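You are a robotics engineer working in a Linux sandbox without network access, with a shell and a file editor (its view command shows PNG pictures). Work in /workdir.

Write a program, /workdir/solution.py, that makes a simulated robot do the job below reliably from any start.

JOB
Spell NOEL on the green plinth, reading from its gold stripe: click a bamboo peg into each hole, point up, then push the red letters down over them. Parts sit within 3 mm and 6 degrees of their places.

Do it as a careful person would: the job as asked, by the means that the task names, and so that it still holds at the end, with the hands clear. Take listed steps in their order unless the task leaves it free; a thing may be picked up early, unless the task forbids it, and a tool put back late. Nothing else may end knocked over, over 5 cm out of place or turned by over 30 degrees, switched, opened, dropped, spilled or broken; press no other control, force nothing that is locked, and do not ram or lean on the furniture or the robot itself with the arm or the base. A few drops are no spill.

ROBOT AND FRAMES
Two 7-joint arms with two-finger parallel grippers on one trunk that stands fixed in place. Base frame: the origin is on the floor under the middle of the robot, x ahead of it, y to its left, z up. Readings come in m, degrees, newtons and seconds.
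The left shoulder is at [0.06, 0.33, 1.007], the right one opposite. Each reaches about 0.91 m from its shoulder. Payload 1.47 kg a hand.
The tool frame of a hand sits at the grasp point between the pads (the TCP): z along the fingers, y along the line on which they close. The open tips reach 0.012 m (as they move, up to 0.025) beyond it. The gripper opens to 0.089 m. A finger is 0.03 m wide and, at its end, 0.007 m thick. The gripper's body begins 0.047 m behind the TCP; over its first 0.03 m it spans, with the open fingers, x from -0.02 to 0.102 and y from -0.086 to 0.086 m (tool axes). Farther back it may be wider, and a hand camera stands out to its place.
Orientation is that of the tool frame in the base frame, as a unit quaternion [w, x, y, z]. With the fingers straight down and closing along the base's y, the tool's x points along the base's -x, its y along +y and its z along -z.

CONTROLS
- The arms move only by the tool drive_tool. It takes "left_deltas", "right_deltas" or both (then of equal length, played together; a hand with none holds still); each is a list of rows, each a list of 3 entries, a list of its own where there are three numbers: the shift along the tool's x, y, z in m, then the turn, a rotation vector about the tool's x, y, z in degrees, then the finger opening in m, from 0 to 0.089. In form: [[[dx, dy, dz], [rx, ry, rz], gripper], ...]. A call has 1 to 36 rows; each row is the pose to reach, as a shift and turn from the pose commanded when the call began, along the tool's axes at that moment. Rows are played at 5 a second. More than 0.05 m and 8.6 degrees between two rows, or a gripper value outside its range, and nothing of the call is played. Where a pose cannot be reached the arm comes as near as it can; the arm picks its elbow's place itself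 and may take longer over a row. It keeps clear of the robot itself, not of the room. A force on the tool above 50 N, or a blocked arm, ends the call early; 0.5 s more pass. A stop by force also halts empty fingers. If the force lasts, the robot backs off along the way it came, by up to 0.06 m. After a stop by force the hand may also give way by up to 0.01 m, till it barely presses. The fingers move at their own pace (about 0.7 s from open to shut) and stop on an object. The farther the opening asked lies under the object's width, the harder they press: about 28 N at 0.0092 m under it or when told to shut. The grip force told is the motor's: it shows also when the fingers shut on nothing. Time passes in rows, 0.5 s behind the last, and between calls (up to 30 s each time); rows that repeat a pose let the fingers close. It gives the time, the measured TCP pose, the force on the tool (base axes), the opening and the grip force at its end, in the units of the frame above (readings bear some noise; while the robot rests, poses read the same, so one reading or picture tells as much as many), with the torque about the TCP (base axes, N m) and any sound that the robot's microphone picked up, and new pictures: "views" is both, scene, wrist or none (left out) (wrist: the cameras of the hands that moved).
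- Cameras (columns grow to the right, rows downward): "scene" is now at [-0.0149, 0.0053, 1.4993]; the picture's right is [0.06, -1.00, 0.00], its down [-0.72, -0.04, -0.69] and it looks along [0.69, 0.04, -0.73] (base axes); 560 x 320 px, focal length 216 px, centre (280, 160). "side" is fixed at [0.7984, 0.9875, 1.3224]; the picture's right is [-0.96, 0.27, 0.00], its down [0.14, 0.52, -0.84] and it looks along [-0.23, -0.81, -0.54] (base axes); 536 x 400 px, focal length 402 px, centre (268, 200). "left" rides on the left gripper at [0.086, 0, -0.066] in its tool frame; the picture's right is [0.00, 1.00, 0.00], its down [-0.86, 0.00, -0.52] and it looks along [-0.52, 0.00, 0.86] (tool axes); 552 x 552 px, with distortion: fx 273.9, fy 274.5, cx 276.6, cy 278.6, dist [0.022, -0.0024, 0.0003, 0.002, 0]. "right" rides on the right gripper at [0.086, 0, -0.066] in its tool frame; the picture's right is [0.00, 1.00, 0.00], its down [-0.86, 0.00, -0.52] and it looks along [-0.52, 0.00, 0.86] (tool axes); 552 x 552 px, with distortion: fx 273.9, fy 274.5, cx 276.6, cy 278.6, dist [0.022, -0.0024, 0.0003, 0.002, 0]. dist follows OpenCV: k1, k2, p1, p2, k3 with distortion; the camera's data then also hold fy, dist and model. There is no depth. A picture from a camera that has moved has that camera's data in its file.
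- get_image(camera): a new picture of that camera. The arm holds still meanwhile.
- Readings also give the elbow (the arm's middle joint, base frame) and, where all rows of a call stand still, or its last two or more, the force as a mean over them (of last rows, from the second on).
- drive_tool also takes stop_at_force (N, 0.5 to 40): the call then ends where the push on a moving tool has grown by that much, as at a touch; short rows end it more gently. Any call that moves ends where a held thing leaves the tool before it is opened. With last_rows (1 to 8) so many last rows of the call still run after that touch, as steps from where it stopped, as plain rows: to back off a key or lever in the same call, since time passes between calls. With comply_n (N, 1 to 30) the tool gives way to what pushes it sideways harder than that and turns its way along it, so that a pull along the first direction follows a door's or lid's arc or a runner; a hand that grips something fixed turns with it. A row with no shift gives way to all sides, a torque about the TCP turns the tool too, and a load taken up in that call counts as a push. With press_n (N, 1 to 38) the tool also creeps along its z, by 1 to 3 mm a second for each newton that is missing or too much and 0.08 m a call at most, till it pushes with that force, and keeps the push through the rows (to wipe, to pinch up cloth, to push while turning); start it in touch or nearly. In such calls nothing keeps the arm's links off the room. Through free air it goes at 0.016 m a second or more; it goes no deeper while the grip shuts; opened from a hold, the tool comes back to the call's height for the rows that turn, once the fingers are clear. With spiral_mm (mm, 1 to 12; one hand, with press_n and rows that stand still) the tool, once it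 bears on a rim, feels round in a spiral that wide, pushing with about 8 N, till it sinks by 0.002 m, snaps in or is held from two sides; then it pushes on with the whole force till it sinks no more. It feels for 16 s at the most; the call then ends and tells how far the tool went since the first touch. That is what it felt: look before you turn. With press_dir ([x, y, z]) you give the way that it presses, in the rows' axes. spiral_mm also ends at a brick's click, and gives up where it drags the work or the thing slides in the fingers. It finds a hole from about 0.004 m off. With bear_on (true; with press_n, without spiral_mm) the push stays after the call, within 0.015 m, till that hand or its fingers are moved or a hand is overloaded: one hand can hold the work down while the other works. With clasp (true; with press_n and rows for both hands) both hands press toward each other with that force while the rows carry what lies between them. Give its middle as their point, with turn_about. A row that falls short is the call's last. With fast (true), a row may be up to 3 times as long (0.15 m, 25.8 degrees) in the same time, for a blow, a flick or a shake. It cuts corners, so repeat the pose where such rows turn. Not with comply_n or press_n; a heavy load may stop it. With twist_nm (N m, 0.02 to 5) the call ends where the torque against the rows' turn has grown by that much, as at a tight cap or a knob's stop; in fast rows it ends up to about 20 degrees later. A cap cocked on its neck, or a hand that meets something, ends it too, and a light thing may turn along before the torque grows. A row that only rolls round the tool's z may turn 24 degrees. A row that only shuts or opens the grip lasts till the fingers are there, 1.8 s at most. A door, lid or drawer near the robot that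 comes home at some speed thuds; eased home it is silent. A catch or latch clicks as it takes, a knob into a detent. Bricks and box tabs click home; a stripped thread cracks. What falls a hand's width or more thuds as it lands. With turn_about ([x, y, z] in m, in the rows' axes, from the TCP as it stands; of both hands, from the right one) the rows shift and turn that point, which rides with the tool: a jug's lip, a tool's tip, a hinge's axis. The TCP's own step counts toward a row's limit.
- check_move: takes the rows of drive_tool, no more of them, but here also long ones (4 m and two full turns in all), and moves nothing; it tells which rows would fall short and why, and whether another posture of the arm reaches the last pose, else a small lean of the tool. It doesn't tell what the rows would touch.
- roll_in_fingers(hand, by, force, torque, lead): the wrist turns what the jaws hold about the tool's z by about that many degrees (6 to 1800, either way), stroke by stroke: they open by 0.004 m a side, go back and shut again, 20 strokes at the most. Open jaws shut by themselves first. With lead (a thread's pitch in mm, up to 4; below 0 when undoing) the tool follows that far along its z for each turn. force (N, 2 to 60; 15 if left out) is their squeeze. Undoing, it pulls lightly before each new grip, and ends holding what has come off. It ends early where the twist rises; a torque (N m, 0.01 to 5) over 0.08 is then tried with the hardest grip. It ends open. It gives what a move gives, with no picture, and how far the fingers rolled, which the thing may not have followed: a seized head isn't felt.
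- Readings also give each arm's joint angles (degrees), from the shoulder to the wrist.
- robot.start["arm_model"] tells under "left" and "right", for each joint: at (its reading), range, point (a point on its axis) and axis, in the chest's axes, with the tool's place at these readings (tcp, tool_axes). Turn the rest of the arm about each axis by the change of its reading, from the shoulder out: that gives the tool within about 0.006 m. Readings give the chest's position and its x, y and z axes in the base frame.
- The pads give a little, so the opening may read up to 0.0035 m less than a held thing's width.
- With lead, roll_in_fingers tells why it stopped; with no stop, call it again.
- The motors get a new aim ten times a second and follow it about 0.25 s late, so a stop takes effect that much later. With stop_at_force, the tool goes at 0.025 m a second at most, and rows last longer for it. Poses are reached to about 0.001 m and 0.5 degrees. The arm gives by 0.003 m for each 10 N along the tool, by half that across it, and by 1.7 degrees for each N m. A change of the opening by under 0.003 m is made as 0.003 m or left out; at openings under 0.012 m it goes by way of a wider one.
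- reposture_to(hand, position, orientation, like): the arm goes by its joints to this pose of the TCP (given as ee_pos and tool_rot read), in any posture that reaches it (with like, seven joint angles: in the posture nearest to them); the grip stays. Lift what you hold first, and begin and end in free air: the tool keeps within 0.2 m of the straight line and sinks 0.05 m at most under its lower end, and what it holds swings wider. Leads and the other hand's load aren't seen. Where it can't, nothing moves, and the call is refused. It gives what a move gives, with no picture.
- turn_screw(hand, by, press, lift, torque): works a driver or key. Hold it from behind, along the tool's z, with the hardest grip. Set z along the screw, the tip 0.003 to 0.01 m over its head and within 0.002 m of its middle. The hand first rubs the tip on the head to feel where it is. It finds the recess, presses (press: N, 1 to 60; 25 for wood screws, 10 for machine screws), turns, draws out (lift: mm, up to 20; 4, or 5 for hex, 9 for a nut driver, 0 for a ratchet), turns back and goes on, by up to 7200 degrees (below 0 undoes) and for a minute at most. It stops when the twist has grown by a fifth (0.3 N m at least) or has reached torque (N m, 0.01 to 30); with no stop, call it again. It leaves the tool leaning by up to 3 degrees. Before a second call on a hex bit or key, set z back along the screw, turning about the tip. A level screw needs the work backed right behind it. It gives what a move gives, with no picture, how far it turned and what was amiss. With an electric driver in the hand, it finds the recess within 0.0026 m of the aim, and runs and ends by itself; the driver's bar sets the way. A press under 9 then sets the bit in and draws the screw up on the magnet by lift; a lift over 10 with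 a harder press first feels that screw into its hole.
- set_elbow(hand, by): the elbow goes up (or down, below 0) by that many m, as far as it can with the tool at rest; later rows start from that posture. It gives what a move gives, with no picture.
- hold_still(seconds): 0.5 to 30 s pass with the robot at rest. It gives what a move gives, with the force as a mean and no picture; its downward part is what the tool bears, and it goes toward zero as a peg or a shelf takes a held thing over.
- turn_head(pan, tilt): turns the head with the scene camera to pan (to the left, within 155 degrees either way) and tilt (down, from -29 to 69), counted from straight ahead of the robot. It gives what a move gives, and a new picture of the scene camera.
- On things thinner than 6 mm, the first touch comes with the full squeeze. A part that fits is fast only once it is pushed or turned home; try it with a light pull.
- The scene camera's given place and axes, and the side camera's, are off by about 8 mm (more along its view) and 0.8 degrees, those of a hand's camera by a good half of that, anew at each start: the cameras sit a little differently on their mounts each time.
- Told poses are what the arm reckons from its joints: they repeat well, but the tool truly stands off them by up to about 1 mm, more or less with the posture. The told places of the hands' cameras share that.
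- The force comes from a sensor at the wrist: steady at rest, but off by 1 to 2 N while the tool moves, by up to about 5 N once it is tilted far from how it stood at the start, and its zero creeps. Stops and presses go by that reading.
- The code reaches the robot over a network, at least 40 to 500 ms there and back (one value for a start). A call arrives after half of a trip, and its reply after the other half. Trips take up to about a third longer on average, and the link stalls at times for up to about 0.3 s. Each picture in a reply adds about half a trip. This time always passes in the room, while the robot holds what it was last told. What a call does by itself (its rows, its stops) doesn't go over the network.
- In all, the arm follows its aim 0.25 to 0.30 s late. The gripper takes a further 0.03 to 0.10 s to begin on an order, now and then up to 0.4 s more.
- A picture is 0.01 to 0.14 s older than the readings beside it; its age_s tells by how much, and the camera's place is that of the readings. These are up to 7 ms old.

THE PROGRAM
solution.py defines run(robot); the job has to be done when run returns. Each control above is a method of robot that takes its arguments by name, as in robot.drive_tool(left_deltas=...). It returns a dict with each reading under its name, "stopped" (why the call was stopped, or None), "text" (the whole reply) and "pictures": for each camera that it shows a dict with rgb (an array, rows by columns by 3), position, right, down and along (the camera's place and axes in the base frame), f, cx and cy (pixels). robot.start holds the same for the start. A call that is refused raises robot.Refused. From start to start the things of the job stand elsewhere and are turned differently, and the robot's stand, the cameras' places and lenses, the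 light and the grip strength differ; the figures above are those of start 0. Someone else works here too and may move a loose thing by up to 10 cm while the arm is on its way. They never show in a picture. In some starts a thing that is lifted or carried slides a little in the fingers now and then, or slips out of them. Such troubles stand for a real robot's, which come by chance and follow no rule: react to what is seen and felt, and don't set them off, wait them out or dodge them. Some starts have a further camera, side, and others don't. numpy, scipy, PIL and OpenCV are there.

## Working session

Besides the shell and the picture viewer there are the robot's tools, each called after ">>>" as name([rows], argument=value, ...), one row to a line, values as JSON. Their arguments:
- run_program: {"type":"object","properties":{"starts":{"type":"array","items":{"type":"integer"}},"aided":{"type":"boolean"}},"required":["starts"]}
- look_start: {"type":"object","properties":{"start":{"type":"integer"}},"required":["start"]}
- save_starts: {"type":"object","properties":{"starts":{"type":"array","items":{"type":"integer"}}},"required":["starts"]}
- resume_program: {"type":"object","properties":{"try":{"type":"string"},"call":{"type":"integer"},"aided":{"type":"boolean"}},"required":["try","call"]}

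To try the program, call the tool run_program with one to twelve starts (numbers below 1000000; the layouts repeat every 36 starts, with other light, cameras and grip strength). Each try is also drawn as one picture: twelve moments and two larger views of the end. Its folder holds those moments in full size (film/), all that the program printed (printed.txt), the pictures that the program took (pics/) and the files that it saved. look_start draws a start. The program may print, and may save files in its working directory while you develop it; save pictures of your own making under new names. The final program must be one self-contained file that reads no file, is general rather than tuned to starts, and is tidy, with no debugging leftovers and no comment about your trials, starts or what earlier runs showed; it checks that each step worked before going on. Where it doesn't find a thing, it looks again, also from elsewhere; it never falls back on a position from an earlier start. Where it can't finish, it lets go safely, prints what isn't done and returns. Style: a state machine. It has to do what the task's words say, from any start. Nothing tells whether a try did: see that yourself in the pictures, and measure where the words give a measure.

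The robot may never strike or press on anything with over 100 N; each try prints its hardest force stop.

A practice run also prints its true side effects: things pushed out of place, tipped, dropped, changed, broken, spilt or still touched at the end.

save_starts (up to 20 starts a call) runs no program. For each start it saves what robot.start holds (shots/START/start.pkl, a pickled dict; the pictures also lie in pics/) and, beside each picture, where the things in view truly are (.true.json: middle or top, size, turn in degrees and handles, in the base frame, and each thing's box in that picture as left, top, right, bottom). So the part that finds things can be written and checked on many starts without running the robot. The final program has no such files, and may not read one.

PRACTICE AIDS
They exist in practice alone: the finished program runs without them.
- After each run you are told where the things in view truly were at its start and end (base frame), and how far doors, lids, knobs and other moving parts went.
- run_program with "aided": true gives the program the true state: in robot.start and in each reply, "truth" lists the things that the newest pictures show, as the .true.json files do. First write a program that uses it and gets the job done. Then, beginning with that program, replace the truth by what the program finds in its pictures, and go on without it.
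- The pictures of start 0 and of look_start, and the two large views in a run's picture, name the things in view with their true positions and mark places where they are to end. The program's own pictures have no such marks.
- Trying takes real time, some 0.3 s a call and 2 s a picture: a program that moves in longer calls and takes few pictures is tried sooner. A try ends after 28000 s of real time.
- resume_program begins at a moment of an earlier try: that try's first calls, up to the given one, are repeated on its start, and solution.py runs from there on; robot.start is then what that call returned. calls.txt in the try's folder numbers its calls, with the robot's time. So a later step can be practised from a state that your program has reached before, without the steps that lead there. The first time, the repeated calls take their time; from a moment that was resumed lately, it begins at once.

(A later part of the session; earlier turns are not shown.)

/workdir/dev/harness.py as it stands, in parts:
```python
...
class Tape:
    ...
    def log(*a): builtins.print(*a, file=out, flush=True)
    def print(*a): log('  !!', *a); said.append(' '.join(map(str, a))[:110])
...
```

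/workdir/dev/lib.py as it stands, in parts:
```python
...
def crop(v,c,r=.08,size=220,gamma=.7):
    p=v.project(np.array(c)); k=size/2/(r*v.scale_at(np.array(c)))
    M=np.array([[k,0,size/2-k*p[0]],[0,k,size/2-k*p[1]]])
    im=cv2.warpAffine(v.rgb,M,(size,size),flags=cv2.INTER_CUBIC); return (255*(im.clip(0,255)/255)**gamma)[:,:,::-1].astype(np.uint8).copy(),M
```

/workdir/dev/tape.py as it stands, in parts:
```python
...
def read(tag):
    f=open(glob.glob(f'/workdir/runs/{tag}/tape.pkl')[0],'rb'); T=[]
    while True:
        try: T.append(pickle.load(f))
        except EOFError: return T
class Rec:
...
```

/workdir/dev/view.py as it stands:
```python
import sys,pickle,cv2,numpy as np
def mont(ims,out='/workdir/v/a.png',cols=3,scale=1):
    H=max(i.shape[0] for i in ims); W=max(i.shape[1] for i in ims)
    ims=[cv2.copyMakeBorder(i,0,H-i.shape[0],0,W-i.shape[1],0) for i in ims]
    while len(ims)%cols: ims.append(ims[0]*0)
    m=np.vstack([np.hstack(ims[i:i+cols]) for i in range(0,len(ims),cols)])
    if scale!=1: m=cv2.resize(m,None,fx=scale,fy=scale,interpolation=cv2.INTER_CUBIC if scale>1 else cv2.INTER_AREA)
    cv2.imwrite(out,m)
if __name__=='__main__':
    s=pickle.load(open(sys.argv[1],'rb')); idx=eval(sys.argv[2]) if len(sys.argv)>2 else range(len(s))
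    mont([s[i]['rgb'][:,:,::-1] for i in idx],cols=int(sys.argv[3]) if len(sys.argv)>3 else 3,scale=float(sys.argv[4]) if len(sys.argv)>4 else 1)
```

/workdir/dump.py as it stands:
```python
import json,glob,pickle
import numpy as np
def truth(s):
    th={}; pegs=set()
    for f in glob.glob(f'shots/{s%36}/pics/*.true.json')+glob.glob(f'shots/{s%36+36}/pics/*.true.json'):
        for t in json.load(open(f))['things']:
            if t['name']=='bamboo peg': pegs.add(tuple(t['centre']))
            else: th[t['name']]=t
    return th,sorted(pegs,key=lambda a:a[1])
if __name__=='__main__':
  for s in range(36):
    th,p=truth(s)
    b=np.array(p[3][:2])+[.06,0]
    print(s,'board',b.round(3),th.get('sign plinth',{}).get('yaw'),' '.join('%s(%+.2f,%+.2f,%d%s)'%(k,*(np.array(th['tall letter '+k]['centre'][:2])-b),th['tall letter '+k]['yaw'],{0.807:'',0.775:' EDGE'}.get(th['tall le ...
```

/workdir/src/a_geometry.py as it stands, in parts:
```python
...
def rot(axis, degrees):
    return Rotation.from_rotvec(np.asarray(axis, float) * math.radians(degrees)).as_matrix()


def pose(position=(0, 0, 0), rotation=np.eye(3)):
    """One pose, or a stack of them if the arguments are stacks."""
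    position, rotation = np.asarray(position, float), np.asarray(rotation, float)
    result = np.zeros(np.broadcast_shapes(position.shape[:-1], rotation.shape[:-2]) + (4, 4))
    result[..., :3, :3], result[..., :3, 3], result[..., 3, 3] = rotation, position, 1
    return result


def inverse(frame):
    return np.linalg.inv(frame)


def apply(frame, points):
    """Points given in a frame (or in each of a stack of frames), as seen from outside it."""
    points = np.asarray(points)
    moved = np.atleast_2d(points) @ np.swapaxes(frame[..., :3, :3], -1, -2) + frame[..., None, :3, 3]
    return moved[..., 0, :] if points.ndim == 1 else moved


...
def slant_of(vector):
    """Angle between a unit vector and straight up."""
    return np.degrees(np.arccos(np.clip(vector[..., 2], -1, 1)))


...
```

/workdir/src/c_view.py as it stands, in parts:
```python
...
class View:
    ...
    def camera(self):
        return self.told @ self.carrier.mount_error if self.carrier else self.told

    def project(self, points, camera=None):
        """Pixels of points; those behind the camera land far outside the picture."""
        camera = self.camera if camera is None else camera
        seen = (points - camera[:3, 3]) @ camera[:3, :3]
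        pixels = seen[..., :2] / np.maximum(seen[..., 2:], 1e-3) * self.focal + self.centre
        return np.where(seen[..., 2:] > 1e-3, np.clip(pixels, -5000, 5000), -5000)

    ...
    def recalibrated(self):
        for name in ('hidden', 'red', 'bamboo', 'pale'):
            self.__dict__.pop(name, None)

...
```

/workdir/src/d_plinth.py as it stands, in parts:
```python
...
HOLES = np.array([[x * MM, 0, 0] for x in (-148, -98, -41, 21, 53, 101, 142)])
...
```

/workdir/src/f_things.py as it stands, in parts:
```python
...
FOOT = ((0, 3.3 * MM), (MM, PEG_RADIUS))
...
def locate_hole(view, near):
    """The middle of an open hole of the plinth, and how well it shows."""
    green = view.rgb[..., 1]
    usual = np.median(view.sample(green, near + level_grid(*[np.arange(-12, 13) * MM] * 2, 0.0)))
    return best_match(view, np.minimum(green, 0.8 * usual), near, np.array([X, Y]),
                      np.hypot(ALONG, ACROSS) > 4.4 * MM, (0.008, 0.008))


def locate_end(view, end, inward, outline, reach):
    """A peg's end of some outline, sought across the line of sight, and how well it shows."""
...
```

```bash
cd /workdir; cat dev/harness.py; cat src/d_plinth.py
```

```text
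# ======================================================================== DEV HARNESS
import builtins, pickle, time, traceback, zlib, sys
class Tape:
    def __init__(s, robot, log):
        s.robot, s.start, s.Refused, s.log = robot, robot.start, robot.Refused, log
        s.f = open('tape.pkl', 'wb'); s.keep('start', {}, robot.start); s.n = 0; s.truth = {}; s.pegs = []; s.note(robot.start)
    def keep(s, name, args, reply):
        pickle.dump((name, args, reply), s.f); s.f.flush()
    def note(s, r):
        for t in r.get('truth') or []:
            s.truth[t['name']] = t
        if r.get('truth'): s.pegs = [t for t in r['truth'] if t['name'] == 'bamboo peg']
    def __getattr__(s, name):
        def call(**args):
            s.n += 1
            try: r = getattr(s.robot, name)(**args)
            except s.robot.Refused as e:
                s.keep(name, args, str(e)); s.log(f'    [{s.n}] {name} REFUSED {e}'); raise
            s.keep(name, args, r); s.note(r)
            extra = {k[-9:]: (r[k][11:90] if k == 'stopped' else r[k]) for k in r if k in ('stopped', 'heard') and r[k] or 'went since' in k or 'fall short' in k}
            if extra: s.log(f'    [{s.n}] {name} {extra}')
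            return r
        return call
def instrument(job, tape, log):
    mm = lambda v: (np.asarray(v) * 1e3).round(1).tolist()
    def versus(thing, frame):
        if isinstance(thing, Shape):
            t = tape.truth.get('tall letter ' + thing.name.lower())
            return t and f"err {mm(frame[:3, 3] - t['centre'])} yaw {heading_of(frame[:3, 0]):.0f}/{t['yaw']} tilt {slant_of(frame[:3, 2]):.0f}/{t['tilt']}"
        c = apply(frame, -Z * .019)
        if tape.pegs:
            t = min(tape.pegs, key=lambda t: np.linalg.norm(c - t['centre']))
            return f"err {mm(c - t['centre'])} tilt {slant_of(frame[:3, 2]):.0f}/{t['tilt']}" + (f" yaw {t.get('yaw')}" if t['tilt'] > 45 else '')
    for st in State:
        if st is State.DONE: continue
        def wrap(f, st=st):
            def g():
                t0, n = time.process_time(), tape.n
                log(f"{job.readings['time_s']:.0f}s [{n}] {st.name}")
                nxt = f(); m = job.move; cpu = time.process_time() - t0
                if cpu > 3: log(f'    cpu {cpu:.1f}')
                if st is State.SURVEY: log('    plinth', mm(job.scene.plinth[:3, 3]), heading_of(job.scene.plinth[:3, 0]).round(2), 'pegs', len(job.scene.pegs), tape.truth.get('sign plinth', {}).get('centre'))
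                if st in (State.FIND_LETTERS, State.CHECK_ENDS, State.INSPECT_SIGN):
                    for k, fr in job.scene.letters.items(): log('   ', k.name, mm(job.scene.local(fr[:3, 3])), versus(k, fr))
                if st is State.LET_GO and job.thing in job.scene.letters:
                    fr = job.scene.letters[job.thing]; log('    after', mm(apply(inverse(job.scene.plinth @ job.thing.seat), fr[:3, 3])), versus(job.thing, fr), job.thing in job.scene.seated)
                if st is State.FIND_PEGS:
                    for p in job.scene.pegs:
                        if p.rim is None: log('    loose', mm(job.scene.local(p.frame[:3, 3])), 'heading %.0f' % heading_of(p.frame[:3, 2]), versus(p, p.frame))
                if st is State.AIM_PEG and m and job.holding: log('    aimed', versus(job.thing, m.arm.tool @ inverse(m.grasp.tool)))
                if st in (State.ENTER_HOLE, State.PRESS_PEG, State.PUSH_LETTER, State.SET_DOWN): log('    off', mm(m.arm.tool[:3, 3] - m.drop[:3, 3]), m.arm.read('contact_force'), 'w', mm(m.arm.width))
                if st is State.GRIP: log('    w', mm(m.arm.width))
                if m and (st is State.CHOOSE or nxt is State.CARRY and st is not State.GRIP):
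                    d = lambda T: '%d/%d' % (slant_of(-T[:3, 2]), m.arm.model.roll(T))
                    log(f"    MOVE {getattr(job.thing, 'name', 'peg')} {m.arm.side} {'' if m.grasp.seats else 'W '}{d(m.pick)} > {d(m.drop)} from {mm(job.scene.local(m.source.frame[:3, 3]))} to {mm(job.scene.local(m.target.frame[:3, 3]))} lean {slant_of(m.target.frame[:3, 2]):.0f} rows {len(m.carry)}")
                return nxt
            return g
        setattr(job, st.name.lower(), wrap(getattr(job, st.name.lower())))
    slip0, measure0, carry0, choose0 = job.measure_slip, job.measure, job.carry, job.choose
    def slip(views):
        s = slip0(views); m = job.move; fr = m.arm.tool @ s @ inverse(m.grasp.tool); nom = m.arm.tool @ inverse(m.grasp.tool)
        log('    slip foot', mm(apply(fr, job.thing.foot) - apply(nom, job.thing.foot)), 'angle %.1f' % turn_of(s)[1], 'fit', versus(job.thing, fr), 'nominal', versus(job.thing, nom)); return s
    def measure(thing, views, hold):
        ev = job.scene.evidence(views, thing); fr = ev.refine(thing, job.scene.frame_of(thing), hold); mf = ev.misfit(thing, fr)
        log('    measure', thing.name, 'misfit', mf if mf is None else round(mf, 3), versus(thing, fr)); return measure0(thing, views, hold)
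    rng = np.random.default_rng(zlib.crc32(tape.start['pictures']['scene']['rgb'].tobytes())); dropped = collections.Counter()
    def carry():
        m, kind = job.move, getattr(job.thing, 'name') == 'peg'; chance, most = DROPS[kind]
        if len(m.source.way) and rng.random() < chance and dropped[kind] < most:
            dropped[kind] += 1; path = [*glide_through(m.way_out, 0.01), *glide_through([m.way_out[-1], *m.carry], 0.01)]; n = rng.integers(3, len(path) + 1)
            if kind: job.thing.rim = None
            m.arm.move(path[:n]); log('  !! FORCED DROP', job.thing.name, n, len(path)); m.arm.open_to(m.grasp.opening); m.arm.open_to(0.); raise Trouble('forced drop')
        return carry0()
    def choose():
        if PEGS_ONLY and job.pegs_inspected and all(p.home for p in job.scene.pegs) and len(job.scene.pegs) == 7: return State.FINISH
        return choose0()
    job.measure_slip, job.measure, job.carry, job.choose = slip, measure, carry, choose
    def spy(name):
        f = globals()[name]
        def g(view, at, *a):
            r = f(view, at, *a); log('   ', name, mm(r[0] - at), '%.3f' % r[1]); return r
        globals()[name] = g
    spy('locate_end'); spy('locate_hole')
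PEGS_ONLY, DROPS = False, {True: (0, 0), False: (0, 0)}
def run(robot):
    global print
    out = open('log.txt', 'w'); said = []
    def log(*a): builtins.print(*a, file=out, flush=True)
    def print(*a): log('  !!', *a); said.append(' '.join(map(str, a))[:110])
    tape = Tape(robot, log); job = Job(tape); instrument(job, tape, log)
    try: job.run()
    except Exception: log(traceback.format_exc()); said.append(traceback.format_exc()[-300:])
    builtins.print(f"t={job.readings['time_s']:.0f} calls={tape.n}", ' | '.join(said[-8:]))
# ---------------------------------------------------------------------------- the plinth

BOARD, TABLE = -0.024, -0.036          # their levels, from the plinth's top
USUAL_TOP = 0.776                      # where the search for the plinth's top begins
HOLES = np.array([[x * MM, 0, 0] for x in (-148, -98, -41, 21, 53, 101, 142)])


def spot_plinth(views):
    """A rough pose of the plinth: a green bar of its size on a wooden ground."""
    cell = 0.005
    grid = level_grid(np.arange(0.3, 1.1, cell), np.arange(-0.7, 0.7, cell), USUAL_TOP)
    green, wood = (np.max([view.sample(getattr(view, colour), grid) for view in views], 0)
                   for colour in ('green', 'wood'))
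    unseen = ~np.any([view.sees(grid) for view in views], 0)
    offsets = level_grid(*[np.arange(-45, 46) * cell] * 2, 0.0)
    best, found = 0.1, None
    for yaw in range(-180, 0, 6):
        along, across = np.abs(offsets @ rot(Z, yaw))[..., :2].transpose(2, 0, 1)
        bar = (along < 0.175) & (across < 0.026)
        ground = (along < 0.21) & (across < 0.075) & ~((along < 0.185) & (across < 0.04))
        score = (cv2.filter2D(np.maximum(green, 0.2 * unseen), -1, bar / bar.sum())
                 - cv2.filter2D(1.5 * green + 1 - np.maximum(wood, 0.7 * unseen), -1, ground / ground.sum()))
        if score.max() > best:
            best, found = score.max(), pose(grid.reshape(-1, 3)[score.argmax()], rot(Z, yaw))
    return found


def dark_spots(view):
    """Middles of the round dark spots on green, in pixels."""
    green = view.rgb[..., 1]
    ground = cv2.morphologyEx(green, cv2.MORPH_CLOSE, np.ones((31, 31), np.uint8))
    count, labels, boxes, middles = cv2.connectedComponentsWithStats((green < 0.6 * ground).astype(np.uint8))
    spots = []
    for label in range(1, count):
        left, top, width, height, area = boxes[label]
        if area < 8 or max(width, height) > 30 or area < 0.5 * width * height or min(left, top) < 5:
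            continue
        window = np.s_[top - 5:top + height + 5, left - 5:left + width + 5]
        spot = (labels[window] == label).astype(np.uint8)
        ring = cv2.dilate(spot, disc(4)) > cv2.dilate(spot, disc(2))
        if view.green[window][ring].mean() > 0.85 and not view.hidden[window][spot > 0].any():
            spots.append(middles[label])
    return np.array(spots).reshape(-1, 2)


def match_holes(view, near):
    """Lay the row of holes over a view's dark spots, with the gold stripe in front of it.

    Gives the numbers of the holes seen, their pixels and the plinth's pose, or None.
    """
    pixels = dark_spots(view)
    spots = view.on_level(pixels, near[2, 3])
    close = np.linalg.norm(spots - near[:3, 3], axis=1) < 0.3
    pixels, spots = pixels[close], spots[close]
    best, match = 3.0, None
    for a, b in itertools.permutations(spots, 2):
        for i, j in itertools.combinations(range(len(HOLES)), 2):
            stretch = np.linalg.norm(b - a) / (HOLES[j, 0] - HOLES[i, 0])
            if j - i < 2 or abs(stretch - 1) > 0.15:
                continue
            middle = a - unit(b - a) * stretch * HOLES[i, 0]
            gaps = np.linalg.norm(middle + HOLES[:, None, :1] * stretch * unit(b - a) - spots, axis=2)
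            hit = gaps.min(1) < 4 * MM
            score = (1 - gaps.min(1)[hit] / 0.01).sum() - 4 * abs(stretch - 1) \
                - 5 * np.linalg.norm(middle - near[:3, 3])
            if score > best:
                camera = view.camera[:3, 3]
                plinth = pose(camera + (middle - camera) / stretch, rot(Z, heading_of(b - a)))
                front, back = (view.sample(view.yellow, apply(plinth, HOLES + side * Y)) for side in (-0.025, 0.025))
                if (front - back).mean() > 0.1:
                    best, match = score, (np.flatnonzero(hit), pixels[gaps.argmin(1)[hit]], plinth)
    return match


def calibrate(sightings, plinth, arms):
    """Fit the plinth's pose and the mounts of the hand cameras to sightings of the holes.

    Each picture may also have been taken a little off the pose that its arm reckoned.
    """
    spread = np.r_[np.tile([0.004, 0.004, 0.008, 0.007, 0.007, 0.007], len(arms)),
                   np.tile([0.0005] * 3 + [0.001] * 3, len(sightings))]

    def unpack(values):
        errors = [nudge(six) for six in values[4:].reshape(-1, 6)]
        return plinth @ nudge([*values[:3], 0, 0, values[3]]), dict(zip(arms, errors)), errors[len(arms):]

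    def misses(values):
        frame, mounts, strays = unpack(values)
        gaps = [view.project(apply(frame, HOLES[numbers]), view.told @ mounts[view.carrier] @ stray) - pixels
                for (view, numbers, pixels), stray in zip(sightings, strays)]
        return np.r_[np.vstack(gaps).ravel() / 0.25, values[4:] / spread]

    fit = least_squares(misses, np.zeros(4 + len(spread)), x_scale=0.005)
    fit = least_squares(misses, fit.x, x_scale=0.005, loss='soft_l1', f_scale=3, max_nfev=8)
    frame, mounts, _ = unpack(fit.x)
    board = apply(frame, level_grid(np.arange(-0.3, 0.3, 0.01), np.array([-0.16, -0.08, -0.06]), BOARD))
    for arm in arms:
        arm.mount_error = mounts[arm]
        arm.board_yellow = np.median(np.concatenate(
            [view.sample(view.yellow, board)[view.sample(view.wood, board) > 0.9]
             for view, _, _ in sightings if view.carrier is arm]))
    for view, _, _ in sightings:
        view.recalibrated()
    return frame, 0.25 * np.median(np.abs(fit.fun[:-len(spread)]))
```

```bash
cd /workdir; python dev/flow.py '020_*' | cut -c1-420; sed -n 1,40p src/e_solids.py; grep -n "def pointing" -A8 src/a_geometry.py; grep -n "def finger_reach" -A32 src/*.py | cut -d- -f3- | cut -c1-140
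```

```text
0 ENTRY 12 e10 P48:l15[-6,-2,7]-18s DRIFT@48[-4, -1] P72:l15[-4,2,2]-8s P94:l15[-1,0,4]-17s P118:l15[-4,6,11]-17s DRIFT@118[-6, -1] DRIFT@139[-3, -2]
1 ENTRY 12 e11 P44:l15[0,1,13]-6s P52:l15[1,0,11]*4s e10 P105:l15[2,1,13]-13s P113:l15[0,1,11]*4s e7 P133:l30[3,0,18]-4s P141:l30[1,0,11]*4s e10 P170:l42[1,0,12]*4s e8 P194:r15[1,-1,18]-5s P202:r15[-0,-3,11]-12s P210:r15[1,1,11]*4s e1 e7 P233:r15[1,1,19]-4s P241:r15[1,0,11]*4s
11 ENTRY 8 e0 e10 P118:l15[-0,0,11]*4s e11 P130:l15[0,-0,10]*4s e10 P143:l15[-4,-0,10]*14s DRIFT@143[-2, 0]
12 ENTRY 12 P68:l15[2,2,18]*5s e10 P80:l15[0,0,10]*4s e10 P92:l15[0,0,11]*4s e10 P104:l15[1,0,12]*4s e10 P149:r15[0,0,12]*4s e10 P161:r15[0,-0,11]*4s e1 e10 P178:r15[0,-0,11]*4s
2 ENTRY 12 e10 P58:l15[1,0,12]*4s e0 e-0 e2 e0 e0 e0 e1 e1 e2 e1 e1 e2 e2 e2 e3 e3 e1 e0 e7 P219:r15[-1,0,19]*3s e2 e10 P235:r15[-0,-0,11]*5s e10 P247:r15[0,-0,11]*4s e1 e0 e1 e1 e-0 e1 e1 e1 e2 e1 e2 e1 e1 e11 P311:r15[0,1,9]*4s e10 P323:r15[1,0,12]*4s e11 P336:r15[0,-0,11]*4s
21 ENTRY 8 e10 P57:l15[-0,0,11]*4s e10 P71:l30[2,0,9]*4s e-3 e1 e5 P101:l30[4,0,19]*4s e10 P113:l30[1,-0,10]*4s e11 P259:l42hi[0,-0,10]*4s e1 e-1 e4 P309:r30[1,-1,19]*4s
3 ENTRY 8 e10 P42:l15[-0,-0,12]*4s e-0 e11 P58:l15[-0,0,11]*5s e10 P70:l15[-1,-1,11]*4s e1 e6 P93:l15[-1,2,20]*5s e11 P251:r15[1,1,12]*4s
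31 ENTRY 8 e11 P86:l15[-2,3,12]*15s e1 e11 P102:l0hi[-1,2,11]*14s e0 e5 P125:l15[-1,1,20]*5s e7 P137:l15[-0,1,14]*3s e2 e10 P182:l3[0,0,10]*4s e10 P194:l15[0,1,12]*4s e10 P206:l15[2,2,12]-14s DRIFT@206[-3, 0] P214:l15[1,1,12]*4s
33 ENTRY 8 e10 P43:l0[0,2,10]*15s e1 e8 P139:l15[-4,-3,7]-18s DRIFT@139[-3, 0] P164:l15[-2,1,3]-17s DRIFT@164[-2, -2] P174:l15[-5,-2,3]-17s DRIFT@174[-4, -3] P199:l15[-6,-6,3]-17s DRIFT@199[-7, -8] P224:l15[-1,2,12]*9s
34 ENTRY 12 e1 e10 P48:l15[-0,0,10]*4s e11 P61:l15[0,-1,12]*5s e10 P73:l15[1,-0,11]*4s e11 P85:l30[1,-0,11]*4s e1 e9 P121:l15hi[0,0,11]*4s e11 P138:r15hi[-1,2,12]*15s P207:r15[1,0,6]-7s P215:r15[0,2,11]-8s P223:r15[-3,-1,4]-17s DRIFT@223[-1, -2] P243:r15[-3,-8,5]-15s DRIFT@243[-4, -8] P263:r15[-3,-5,3]-17s DRIFT@263[-4, -14]
5 ENTRY 8 e10 P89:l15[0,1,11]*4s e10 P102:l15[0,0,10]*4s e-0 e10 P118:l15[-1,0,10]*4s e7 P154:l15[1,0,9]*4s e10 P166:l15[1,-0,10]*4s e10 P186:r15[0,1,9]*4s e10 P200:r15[0,0,9]*4s
9 ENTRY 8 e1 e0 e-0 e-0 e5 P76:l15[-2,-1,19]*5s e1 e-0 e-0 e1 e6 P164:l15[0,2,16]*4s e0 e0 e-1 e-1 e11 P193:l15[1,-0,10]*4s e2 e1 e-1 e0 e10 P221:l15[0,-0,11]*4s e1 e-1 e1 e2 e3 e4 e5 P383:r30[1,-1,19]*5s e10 P396:r15[1,1,10]*4s e-0 e-1 e1 e2 e1 e7 P435:r15[-3,-1,17]*6s
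# ---------------------------------------------------------------------------- fitting solids to pictures

def silhouette(view, things):
    """Mask of things, each a pair of a solid (with convex pieces) and a pose, which may squash it."""
    mask = np.zeros(view.shape, np.uint8)
    for solid, frame in things:
        for piece in solid.pieces:
            corners = apply(frame, piece)
            if view.depths(corners).min() > 0.01:
                hull = cv2.convexHull(np.rint(view.project(corners) * 16).astype(np.int32))
                cv2.fillConvexPoly(mask, hull, 1, shift=4)
    return mask


def outline(view, solid, frame):
    """Points along the outlines of a solid's pieces, and the outward normals in the picture."""
    points, normals = [np.zeros((0, 3))], [np.zeros((0, 2))]
    for piece in solid.pieces:
        corners = apply(frame, piece)
        if view.depths(corners).min() > 0.01:
            pixels = view.project(corners)
            first = cv2.convexHull(pixels.astype(np.float32), returnPoints=False)[:, 0]
            second = np.roll(first, -1)
            edges = corners[second] - corners[first]
            counts = np.ceil(np.linalg.norm(edges, axis=1) / (5 * solid.grain)).astype(int)
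            edge = np.repeat(np.arange(len(counts)), counts)
            share = (np.arange(len(edge)) - (np.cumsum(counts) - counts)[edge] + 0.5) / counts[edge]
            points.append(corners[first][edge] + share[:, None] * edges[edge])
            normals.append(unit((pixels[second] - pixels[first])[edge, ::-1] * [1, -1]))
    return np.vstack(points), np.vstack(normals)


def stiffness(lengths, angles, axes=np.eye(3)):
    """For a pose that may give by these lengths along, and these angles about, three axes."""
    basis = np.kron(np.eye(2), axes)
    return basis @ np.diag(np.r_[lengths, np.radians(angles)] ** -2.0) @ basis.T


FAST = stiffness((0.05 * MM,) * 3, (0.05,) * 3)
UPRIGHT = stiffness((2 * MM, 2 * MM, 6 * MM), (0.5,) * 3)
90:def pointing(heading, tilt):
91-    """Tool orientation with the fingers tilted from straight down toward a heading."""
92-    return rot(Z, heading) @ rot(Y, -tilt) @ DOWN
93-
94-
95-def swing_and_twist(frame):
96-    """A tool orientation as a twist about the vertical, followed by a swing away from it."""
97-    fingers = frame[:3, 2]
98-    swing = unit(np.cross(-Z, fingers)) * math.radians(slant_of(-fingers))
src/a_geometry.py:148:def finger_reach(opening):
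    """How far the finger tips lie beyond the TCP."""
    return np.interp(opening / MM, [0, 8, 20, 40, 70, 89], [24.2, 24.9, 25.1, 24.1, 18.6, 11.8]) * MM


def finger_blocks(opening):
    inner, tip = opening / MM / 2, finger_reach(opening) / MM
    bend_y = np.interp(opening / MM, [8, 30, 70, 89], [57, 67, 82, 88])
    bend_z = np.interp(opening / MM, [8, 30, 70, 89], [-44, -50, -65, -75])
    link = block((-7, 7), (inner, bend_y), (bend_z - 14, bend_z + 6))
    link[:, 0, 1, 1:] = np.array([inner + 18, tip - 44]) * MM
    link[:, 0, 0, 1] = 0.02
    finger = [block((-15, 15), (inner, inner + 7), (tip - 42, tip)),
              block((-8, 8), (inner + 7, inner + 14), (tip - 44, tip - 11)),
              block((-13, 13), (inner, inner + 18), (tip - 56, tip - 43)), link]
    return finger + [part * [1, -1, 1] for part in finger]


@functools.lru_cache(None)
def hand_points(opening):
    return np.vstack([skin(part, 0.007) for part in finger_blocks(opening)]
                     + [skin(part, 0.014) for part in HAND_BODY])
```

```bash
cd /workdir; grep -v "^ *\[.*check_move" runs/020_start9/log.txt | awk '/\[3[0-9]\] APPROACH|\[4[0-9]\] APPROACH/ {p=1} p' | sed -n 1,75p | cut -c1-150
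```

```text
80s [39] APPROACH
    measure peg misfit 0.0 err [0.4, 0.1, 0.5] tilt 0/0
97s [46] GRIP
    w 7.9
100s [48] CARRY
103s [49] CHECK_GRIP
103s [49] AIM_PEG
    locate_end [0.2, -0.8, -0.0] 0.981
    locate_end [-1.5, -1.2, -1.9] 0.970
    locate_hole [0.0, -1.2, 0.0] 0.942
    aimed err [0.6, -0.1, 0.4] tilt 0/1
103s [50] ENTER_HOLE
    [52] drive_tool {'stopped': 'row 10 (left hand): the force on the tool changed by as much as was asked; the '}
    off [-0.8, 0.8, 29.9] [0.1, 0.8, 0.5] w 7.9
108s [53] AIM_PEG
    locate_end [-0.2, -1.1, -0.6] 0.981
    locate_end [-1.9, -1.6, -2.5] 0.969
    locate_hole [0.0, -1.2, 0.0] 0.944
    aimed err [-0.3, 0.1, 1.3] tilt 0/0
108s [54] ENTER_HOLE
    [56] drive_tool {'stopped': 'row 9 (left hand): the force on the tool changed by as much as was asked; the c'}
    off [0.3, 0.5, 30.4] [0.1, 0.5, 0.5] w 7.9
113s [57] AIM_PEG
    locate_end [-0.2, -0.7, -0.4] 0.982
    locate_end [-1.9, -1.2, -2.4] 0.970
    locate_hole [0.2, -1.2, 0.0] 0.947
    aimed err [-1.2, 0.3, 1.8] tilt 0/2
113s [58] ENTER_HOLE
    [60] drive_tool {'stopped': 'row 9 (left hand): the force on the tool changed by as much as was asked; the c'}
    off [-0.8, 0.4, 29.5] [0.3, 0.9, 0.6] w 7.9
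118s [61] AIM_PEG
    locate_end [0.5, -0.9, 0.3] 0.976
    locate_end [-1.2, -1.4, -1.6] 0.961
    locate_hole [0.0, -1.0, 0.0] 0.945
    aimed err [-0.6, 0.7, -0.0] tilt 0/3
118s [62] ENTER_HOLE
    [64] drive_tool {'stopped': 'row 9 (left hand): the force on the tool changed by as much as was asked; the c'}
    off [-0.4, -0.7, 29.1] [0.3, 0.7, 0.7] w 7.9
123s [65] AIM_PEG
    locate_end [-0.2, -0.7, -0.4] 0.972
    locate_end [-1.8, -1.1, -2.2] 0.970
    locate_hole [-0.6, -1.2, 0.0] 0.945
    aimed err [-0.1, 1.1, -0.4] tilt 0/5
123s [66] ENTER_HOLE
    [68] drive_tool {'stopped': 'row 13 (left hand): the force on the tool changed by as much as was asked; the '}
    off [0.8, 1.0, 12.0] [0.6, 0.2, 1.8] w 7.9
128s [68] LET_GO
130s [70] CHOOSE
    MOVE peg left 15/-148 > 15/-148 from [-148.0, 0.0, 32.0] to [-148.0, 0.0, 20.0] lean 0 rows 1
130s [70] APPROACH
    measure peg misfit 0.099 err [-0.6, 0.4, -1.5] tilt 0/5
131s [73] GRIP
    w 7.9
135s [75] PRESS_PEG
    [76] drive_tool {'stopped': 'row 16 (left hand): it sank and bears again, or is held from two sides; the com', 'rst touch': [-0.0027, -0.0003, -0.
    off [-2.2, -0.7, -7.2] [-0.1, 0.2, 3.4] w 7.9
141s [76] LET_GO
143s [78] CHOOSE
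    MOVE peg left 15/-137 > 15/-143 from [-80.0, -120.0, 14.0] to [-98.0, 0.0, 20.0] lean 0 rows 4
143s [78] APPROACH
    measure peg misfit 0.031 err [0.5, 0.1, 0.5] tilt 0/0
145s [81] GRIP
    w 7.9
  !! FORCED DROP peg 4 19
  !! CARRY: forced drop
153s [86] RECOVER
153s [86] PUT_AWAY
153s [86] CHOOSE
153s [86] FIND_PEGS
179s [100] CHOOSE
179s [100] FIND_PEGS
    locate_end [1.6, 4.5, -1.7] 0.651
    locate_end [1.1, 2.0, -0.5] 0.597
    locate_end [-3.8, -4.2, 1.2] 0.482
    locate_end [-3.5, -4.2, 1.4] 0.508
```

```bash
cd /workdir; cat dev/tape.py; ls dev
```

```text
from lib import *
def read(tag):
    f=open(glob.glob(f'/workdir/runs/{tag}/tape.pkl')[0],'rb'); T=[]
    while True:
        try: T.append(pickle.load(f))
        except EOFError: return T
class Rec:
    def __init__(s,tag,upto=10**6):
        s.T=read(tag); rd=dict(s.T[0][2]); s.arms=[Arm(None,rd,h) for h in('left','right')]; s.V={}; s.rd=rd
        for n,(name,args,r) in enumerate(s.T[:upto+1]):
            if isinstance(r,dict) and name!='check_move': rd.update(r)
            if name=='get_image':
                a=s.arms[args['camera']=='right']; v=View(r['pictures'][a.side],s.arms,a); v.truth=r.get('truth',[]); v.n=n; v.tools=[x.tool for x in s.arms]; v.widths=[x.width for x in s.arms]; s.V[n]=v
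        s.TP=true_plinth(int(tag.split('start')[1])); V=list(s.V.values())[:12]
        s.S=[(v,*m[:2]) for v in V if (m:=match_holes(v,s.TP))]; s.P,s.res=calibrate(s.S,s.TP,s.arms); [v.recalibrated() for v in V]
    def letter(s,v,k):
        for t in v.truth:
            if t['name']=='tall letter '+k.name.lower(): return pose(t['centre'],rot(Z,t['yaw']))
def tile(v,c,r,things=(),chan=None,size=260):
    im,M=crop(v,c,r,size)
    if chan:
        a=cv2.warpAffine(getattr(v,chan),M,(size,size)); im=cv2.cvtColor((128+120*a).astype(np.uint8),cv2.COLOR_GRAY2BGR)
    for k,f,col in things:
        for piece in k.pieces:
            p=v.project(apply(f,piece))@M[:,:2].T+M[:,2]; cv2.polylines(im,[cv2.convexHull(np.rint(p*16).astype(np.int32))],True,col,1,cv2.LINE_AA,4)
    cv2.putText(im,str(getattr(v,'n','')),(3,14),0,.5,(255,255,255),1); return im
ba.py
base.py
cl.npy
ctx.py
e1.py
e2.py
e3.py
e4.py
e5.py
e6.py
edit.py
flow.py
harness.py
lib.py
loc.py
moved.py
o_pegs.py
o_press.py
p.py
presses.py
q.py
r2.py
rect.py
s1.py
show.py
t1.py
t2.py
t20.py
t21.py
t22.py
t23.py
t3.py
t30.py
t31.py
t32.py
t33.py
t34.py
t35.py
t4.py
t5.py
t6.py
t7.py
t8.py
tape.py
touches.py
view.py
x1.py
x2.py
x3.py
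```

```bash
cd /workdir/dev; cat lib.py; cat > t40.py <<'E'
from tape import *
R=Rec('020_start9',200)
tiles=[]
for n in (50,54,58):
    v=R.V[n]; arm=v.carrier; v.recalibrated()
    hole=apply(R.P,HOLES[0]); sh,sc=locate_hole(v,hole)
    c=hole+Z*0.008
    im,M=crop(v,c,0.022,420)
    ring=sh+4.4e-3*np.array([rot(Z,a)@X for a in range(0,360,30)])
    for p in v.project(ring)@M[:,:2].T+M[:,2]: cv2.circle(im,tuple(np.rint(p).astype(int)),1,(0,0,255),-1)
    tiles.append(im)
mont(tiles,'v/a.png',3)
E
python t40.py
```

```text
import glob,sys,os,pickle,time
sys.path.insert(0,'/workdir'); sys.path.insert(0,'/workdir/dev')
for _f in sorted(glob.glob('/workdir/src/*.py')): exec(compile(open(_f).read(),_f,'exec'))
from view import mont
os.chdir('/workdir')
from dump import truth
def start(s): return pickle.load(open(f'/workdir/shots/{s}/start.pkl','rb'))
def true_plinth(s):
    th,p=truth(s); return pose([p[3][0]+.12,p[3][1],.776],rot(Z,-90))
def load(tag):
    d=pickle.load(open(glob.glob(f'runs/{tag}*/shots.pkl')[0],'rb')); V=[]
    arms=None
    for s in d['shots']:
        if arms is None:
            rd=dict(s['rd']); arms={h:Arm(None,rd,h) for h in('left','right')}
            for h in arms: arms[h].mount_error=d['mounts'][h]
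        rd.update(s['rd']); v=View(s['pic'],list(arms.values()),arms.get(s['cam'])); v.tag=s['tag']; V.append(v)
    return d,V
SETS=['012_start0']+['013_start%d'%s for s in(46,49,57,58,61,68)]
def crop(v,c,r=.08,size=220,gamma=.7):
    p=v.project(np.array(c)); k=size/2/(r*v.scale_at(np.array(c)))
    M=np.array([[k,0,size/2-k*p[0]],[0,k,size/2-k*p[1]]])
    im=cv2.warpAffine(v.rgb,M,(size,size),flags=cv2.INTER_CUBIC); return (255*(im.clip(0,255)/255)**gamma)[:,:,::-1].astype(np.uint8).copy(),M
```

View /workdir/v/a.png

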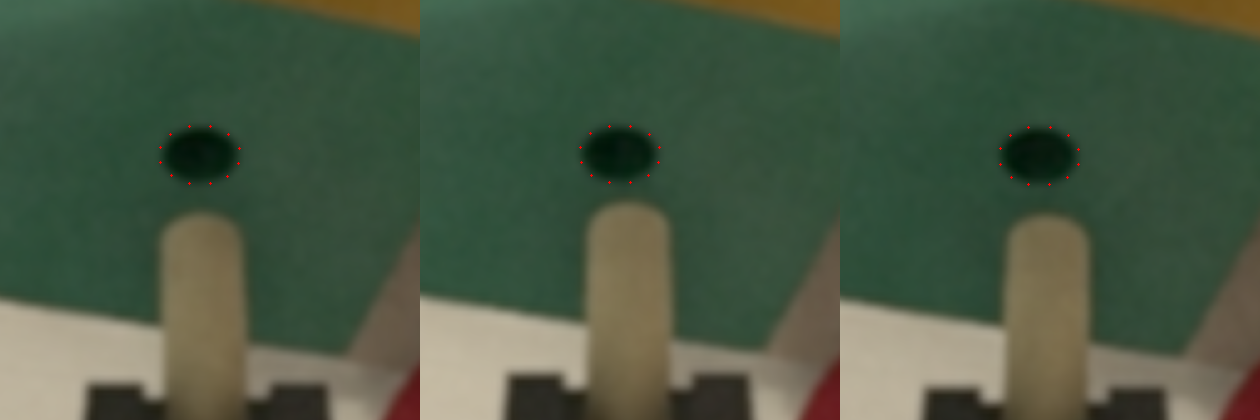

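```bash
cd /workdir/dev; cat > t41.py <<'E'
from tape import *
import re
for tag in sys.argv[1:]:
    R=Rec(tag); L=open(f'runs/{tag}/log.txt').read().split('\n'); print(tag)
    for i,l in enumerate(L):
        m=re.match(r'\d+s \[(\d+)\] ENTER_HOLE',l)
        if not m: continue
        n=int(m[1])
        if n not in R.V: continue
        v=R.V[n]; v.recalibrated(); arm=v.carrier; T0=v.tools[arm.side=='right']
        k=n+1
        while not (R.T[k][0]=='drive_tool' and 'stop_at_force' in R.T[k][1]): k+=1
        def tool(r): w,x,y,z=r[arm.side+'_tool_rot']; return pose(r[arm.side+'_ee_pos'],Rotation.from_quat([x,y,z,w]).as_matrix())
        T1,Tb=tool(R.T[k][2]),tool(R.T[k-1][2])
        holes=apply(R.P,HOLES); guess=apply(T0,[0,0,.04]); hole=holes[np.linalg.norm(holes-guess,axis=1).argmin()]
        sh,sc=locate_hole(v,hole)
        sf,s2=locate_end(v,sh+Z*.012,Z,FOOT,.006)
        # the foot lies on this line of sight, 3 mm over the rim in the pose before the touch
        cam=v.camera[:3,3]; a,b=apply(Tb@inverse(T0),[cam,sf]); f=a+(b-a)*(sh[2]+.003-a[2])/(b[2]-a[2])
        f1=apply(T1@inverse(Tb),f); y=T0[:3,1]; x=np.cross(y,Z)
        print(f'  [{n}] tilt {slant_of(-T0[:3,2]):.0f} before {(f-sh)@x*1e3:5.1f} {(f-sh)@y*1e3:5.1f}  touch {(f1-sh)@x*1e3:5.1f} {(f1-sh)@y*1e3:5.1f} depth {-(f1-sh)[2]*1e3:5.1f}  hole {((sh-hole)*1e3).round(1)} F',R.T[k][2][arm.side+'_contact_force'])
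E
python t41.py 020_start9 | cut -c1-130 | head -50
```

```text
020_start9
  [50] tilt 15 before   0.1  -0.2  touch   0.8  -0.2 depth   1.3  hole [ 0.  -1.2  0. ] F [-0.1, 0.3, 0.4]
  [54] tilt 15 before  -0.1   0.8  touch   0.6  -0.5 depth   0.2  hole [ 0.  -1.2  0. ] F [0.0, 0.8, 0.4]
  [58] tilt 15 before   1.2   1.0  touch   2.6  -1.1 depth  -0.4  hole [ 0.2 -1.2  0. ] F [0.3, 0.8, 1.4]
  [62] tilt 15 before  -2.4   0.6  touch  -1.3  -0.4 depth  -0.1  hole [ 0. -1.  0.] F [0.2, 0.8, 1.4]
  [66] tilt 15 before  -0.4   0.8  touch   0.7   0.9 depth   5.4  hole [-0.6 -1.2  0. ] F [0.6, 0.2, 1.8]
  [137] tilt 37 before   0.7   0.3  touch   0.3  -0.2 depth   1.1  hole [-1.2 -2.6  0. ] F [0.8, 0.3, 0.3]
  [141] tilt 37 before   1.2  -0.2  touch   2.0  -0.0 depth  -0.1  hole [-1.2 -2.8  0. ] F [0.1, 0.4, 0.9]
  [145] tilt 40 before   1.8   0.4  touch   0.6  -0.1 depth  -0.2  hole [-1.4 -3.2  0. ] F [0.2, 0.2, 0.9]
  [150] tilt 39 before   0.7  -0.1  touch   0.0  -0.4 depth   0.6  hole [-0.8 -2.2  0. ] F [0.4, 0.9, 1.0]
  [154] tilt 39 before  -0.7   0.4  touch  -0.5   0.5 depth   5.6  hole [-0.8 -2.6  0. ] F [-1.7, 0.7, 6.3]
  [173] tilt 15 before  -0.5  -0.1  touch  -0.3  -1.2 depth   0.2  hole [-0.6 -1.6  0. ] F [0.3, -0.3, 0.0]
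  [178] tilt 15 before   0.6   0.2  touch   0.0  -0.1 depth  -0.0  hole [-0.2 -1.4  0. ] F [0.5, -0.4, 0.0]
  [182] tilt 15 before   0.8   0.5  touch   1.0  -0.1 depth  -1.0  hole [-0.4 -1.6  0. ] F [0.1, -0.2, 0.5]
  [186] tilt 15 before  -0.9   0.1  touch  -2.5  -0.1 depth  -0.6  hole [-0.2 -1.6  0. ] F [0.3, -0.2, 0.5]
  [190] tilt 15 before   1.2   0.6  touch   0.2   0.9 depth  10.6  hole [-0.2 -1.6  0. ] F [2.6, -0.4, 1.5]
  [202] tilt 15 before   1.0  -0.2  touch   0.7  -0.5 depth   1.6  hole [-0.8 -1.4  0. ] F [0.3, 0.1, -0.1]
  [206] tilt 15 before   2.0   0.4  touch   0.5  -0.4 depth   0.7  hole [-1.2 -1.6  0. ] F [0.2, 0.1, 0.1]
  [210] tilt 15 before   1.0  -0.0  touch   1.5  -0.5 depth  -1.0  hole [-0.8 -1.6  0. ] F [0.6, -0.1, 0.9]
  [214] tilt 15 before  -1.0   1.2  touch  -0.6  -0.2 depth   0.3  hole [-1.  -1.4  0. ] F [0.6, 0.2, 0.5]
  [218] tilt 15 before   0.6   1.4  touch   0.3   0.9 depth  10.3  hole [-1.2 -1.6  0. ] F [0.8, -2.0, 2.1]
  [297] tilt 15 before  -0.2  -0.1  touch   0.5  -0.1 depth   0.8  hole [-1.2 -0.8  0. ] F [0.4, -0.4, -0.4]
  [301] tilt 15 before  -0.2   0.8  touch   1.2  -1.0 depth  -0.7  hole [-1.6 -1.   0. ] F [0.4, 0.0, -0.5]
  [305] tilt 15 before   0.7   0.6  touch   1.5   0.1 depth   0.6  hole [-1.2 -1.2  0. ] F [0.6, 0.0, -0.2]
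  [309] tilt 15 before  -1.5  -0.2  touch  -0.2   0.6 depth   1.5  hole [-1.2 -1.2  0. ] F [0.4, 0.2, 0.1]
  [313] tilt 14 before  -0.9   1.0  touch   2.5   0.8 depth   3.2  hole [-1.4 -1.2  0. ] F [0.9, 0.0, 0.9]
  [317] tilt 15 before  -1.3  -1.1  touch   2.4  -1.2 depth   3.8  hole [-1.2 -0.8  0. ] F [0.0, 0.7, 0.3]
  [368] tilt 37 before   0.0  -0.3  touch  -0.4  -0.5 depth   5.4  hole [-3.2 -2.4  0. ] F [-1.4, 1.6, 5.4]
  [393] tilt 15 before  -0.2   0.7  touch  -1.7  -0.2 depth   9.8  hole [-1.6  0.6  0. ] F [0.9, 1.0, 1.6]
  [405] tilt 15 before  -1.4   0.0  touch  -1.1   0.2 depth  -0.3  hole [-2.   0.6  0. ] F [0.7, 0.7, 0.3]
  [409] tilt 15 before   0.6  -0.0  touch   0.8   0.2 depth  -1.0  hole [-1.8  1.   0. ] F [0.9, 0.5, 0.8]
  [413] tilt 15 before   1.7  -0.0  touch   1.8  -0.1 depth   1.2  hole [-1.6  0.8  0. ] F [0.3, 0.8, -0.1]
  [417] tilt 15 before  -0.9  -0.5  touch   0.8   0.3 depth   1.8  hole [-2.   0.4  0. ] F [1.4, 0.5, 0.1]
  [421] tilt 15 before  -0.9   0.9  touch   0.8   0.6 depth   0.7  hole [-1.6  0.6  0. ] F [0.4, 0.4, 0.2]
  [425] tilt 15 before  -0.2  -0.3  touch   0.2  -0.2 depth   7.4  hole [-1.4  0.6  0. ] F [0.6, 0.2, 5.4]
```

```bash
cd /workdir/dev; python t41.py $(cd ../runs; ls -d 020_* 021_* 016_*) > ../v/pecks.txt 2>&1; cat > t42.py <<'E'
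import re,numpy as np
tag=None;D={}
for l in open('/workdir/v/pecks.txt'):
    if l[0]!=' ': tag=l.strip(); continue
    m=re.match(r'\s+\[(\d+)\] tilt (\d+) before\s+(\S+)\s+(\S+)\s+touch\s+(\S+)\s+(\S+) depth\s+(\S+)',l)
    if m: D.setdefault(tag,[]).append([float(x) for x in m.groups()])
import cv2
im=np.full((600,600,3),255,np.uint8)
for r in (1,2): cv2.circle(im,(300,300),r*100,(200,200,200),1)
for t,a in D.items():
    a=np.array(a); ok=a[:,6]>8; jam=(a[:,6]>3.5)&~ok; miss=a[:,6]<=3.5
    print(t,f'ok {ok.sum()} jam {jam.sum()} miss {miss.sum()}','ok mean',a[ok,4:6].mean(0).round(1),'sd',a[ok,4:6].std(0).round(1),'before sd',a[ok,2:4].std(0).round(1))
    for r in a:
        j=np.random.randn(2)*2; cv2.circle(im,(int(300+r[5]*100+j[0]),int(300-r[4]*100+j[1])),4,(0,160,0) if r[6]>8 else (255,100,0) if r[6]>3.5 else (0,0,255),-1)
cv2.imwrite('/workdir/v/a.png',im)
E
python t42.py 2>/dev/null
```

```text
020_start0 ok 1 jam 0 miss 0 ok mean [ 0.1 -0.1] sd [0. 0.] before sd [0. 0.]
020_start1 ok 3 jam 3 miss 1 ok mean [0.2 0. ] sd [0.4 0.1] before sd [0.9 0.1]
020_start11 ok 3 jam 0 miss 1 ok mean [-0.5  0.1] sd [0.3 0.1] before sd [0.4 0.4]
020_start12 ok 6 jam 0 miss 1 ok mean [-0.3  0.3] sd [0.4 0.1] before sd [0.4 0.5]
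020_start2 ok 6 jam 1 miss 32 ok mean [0.2 0. ] sd [0.9 0.5] before sd [0.9 0.8]
020_start21 ok 4 jam 2 miss 4 ok mean [-2.2 -0.1] sd [2.3 0.2] before sd [2.3 0.2]
020_start3 ok 4 jam 1 miss 2 ok mean [-0.   0.2] sd [0.7 0.2] before sd [0.7 0.2]
020_start31 ok 5 jam 2 miss 3 ok mean [-0.3 -0.1] sd [0.5 0.1] before sd [0.7 0.4]
020_start33 ok 2 jam 0 miss 1 ok mean [ 0.6 -0.5] sd [0.1 0.2] before sd [0.2 0.6]
020_start34 ok 6 jam 0 miss 2 ok mean [2.2 0.8] sd [5.5 1.4] before sd [5.7 1.1]
020_start5 ok 6 jam 1 miss 1 ok mean [-0.3 -0.1] sd [0.5 0.3] before sd [0.5 0.3]
020_start9 ok 3 jam 5 miss 26 ok mean [-0.4  0.5] sd [0.9 0.5] before sd [0.6 0.4]
021_start0 ok 1 jam 3 miss 10 ok mean [-1.8  0.3] sd [0. 0.] before sd [0. 0.]
021_start1 ok 2 jam 3 miss 11 ok mean [0.4 0.2] sd [0.1 0.2] before sd [0.4 0.2]
021_start33 ok 7 jam 0 miss 17 ok mean [-0.   0.1] sd [0.5 0.5] before sd [0.7 0.6]
```

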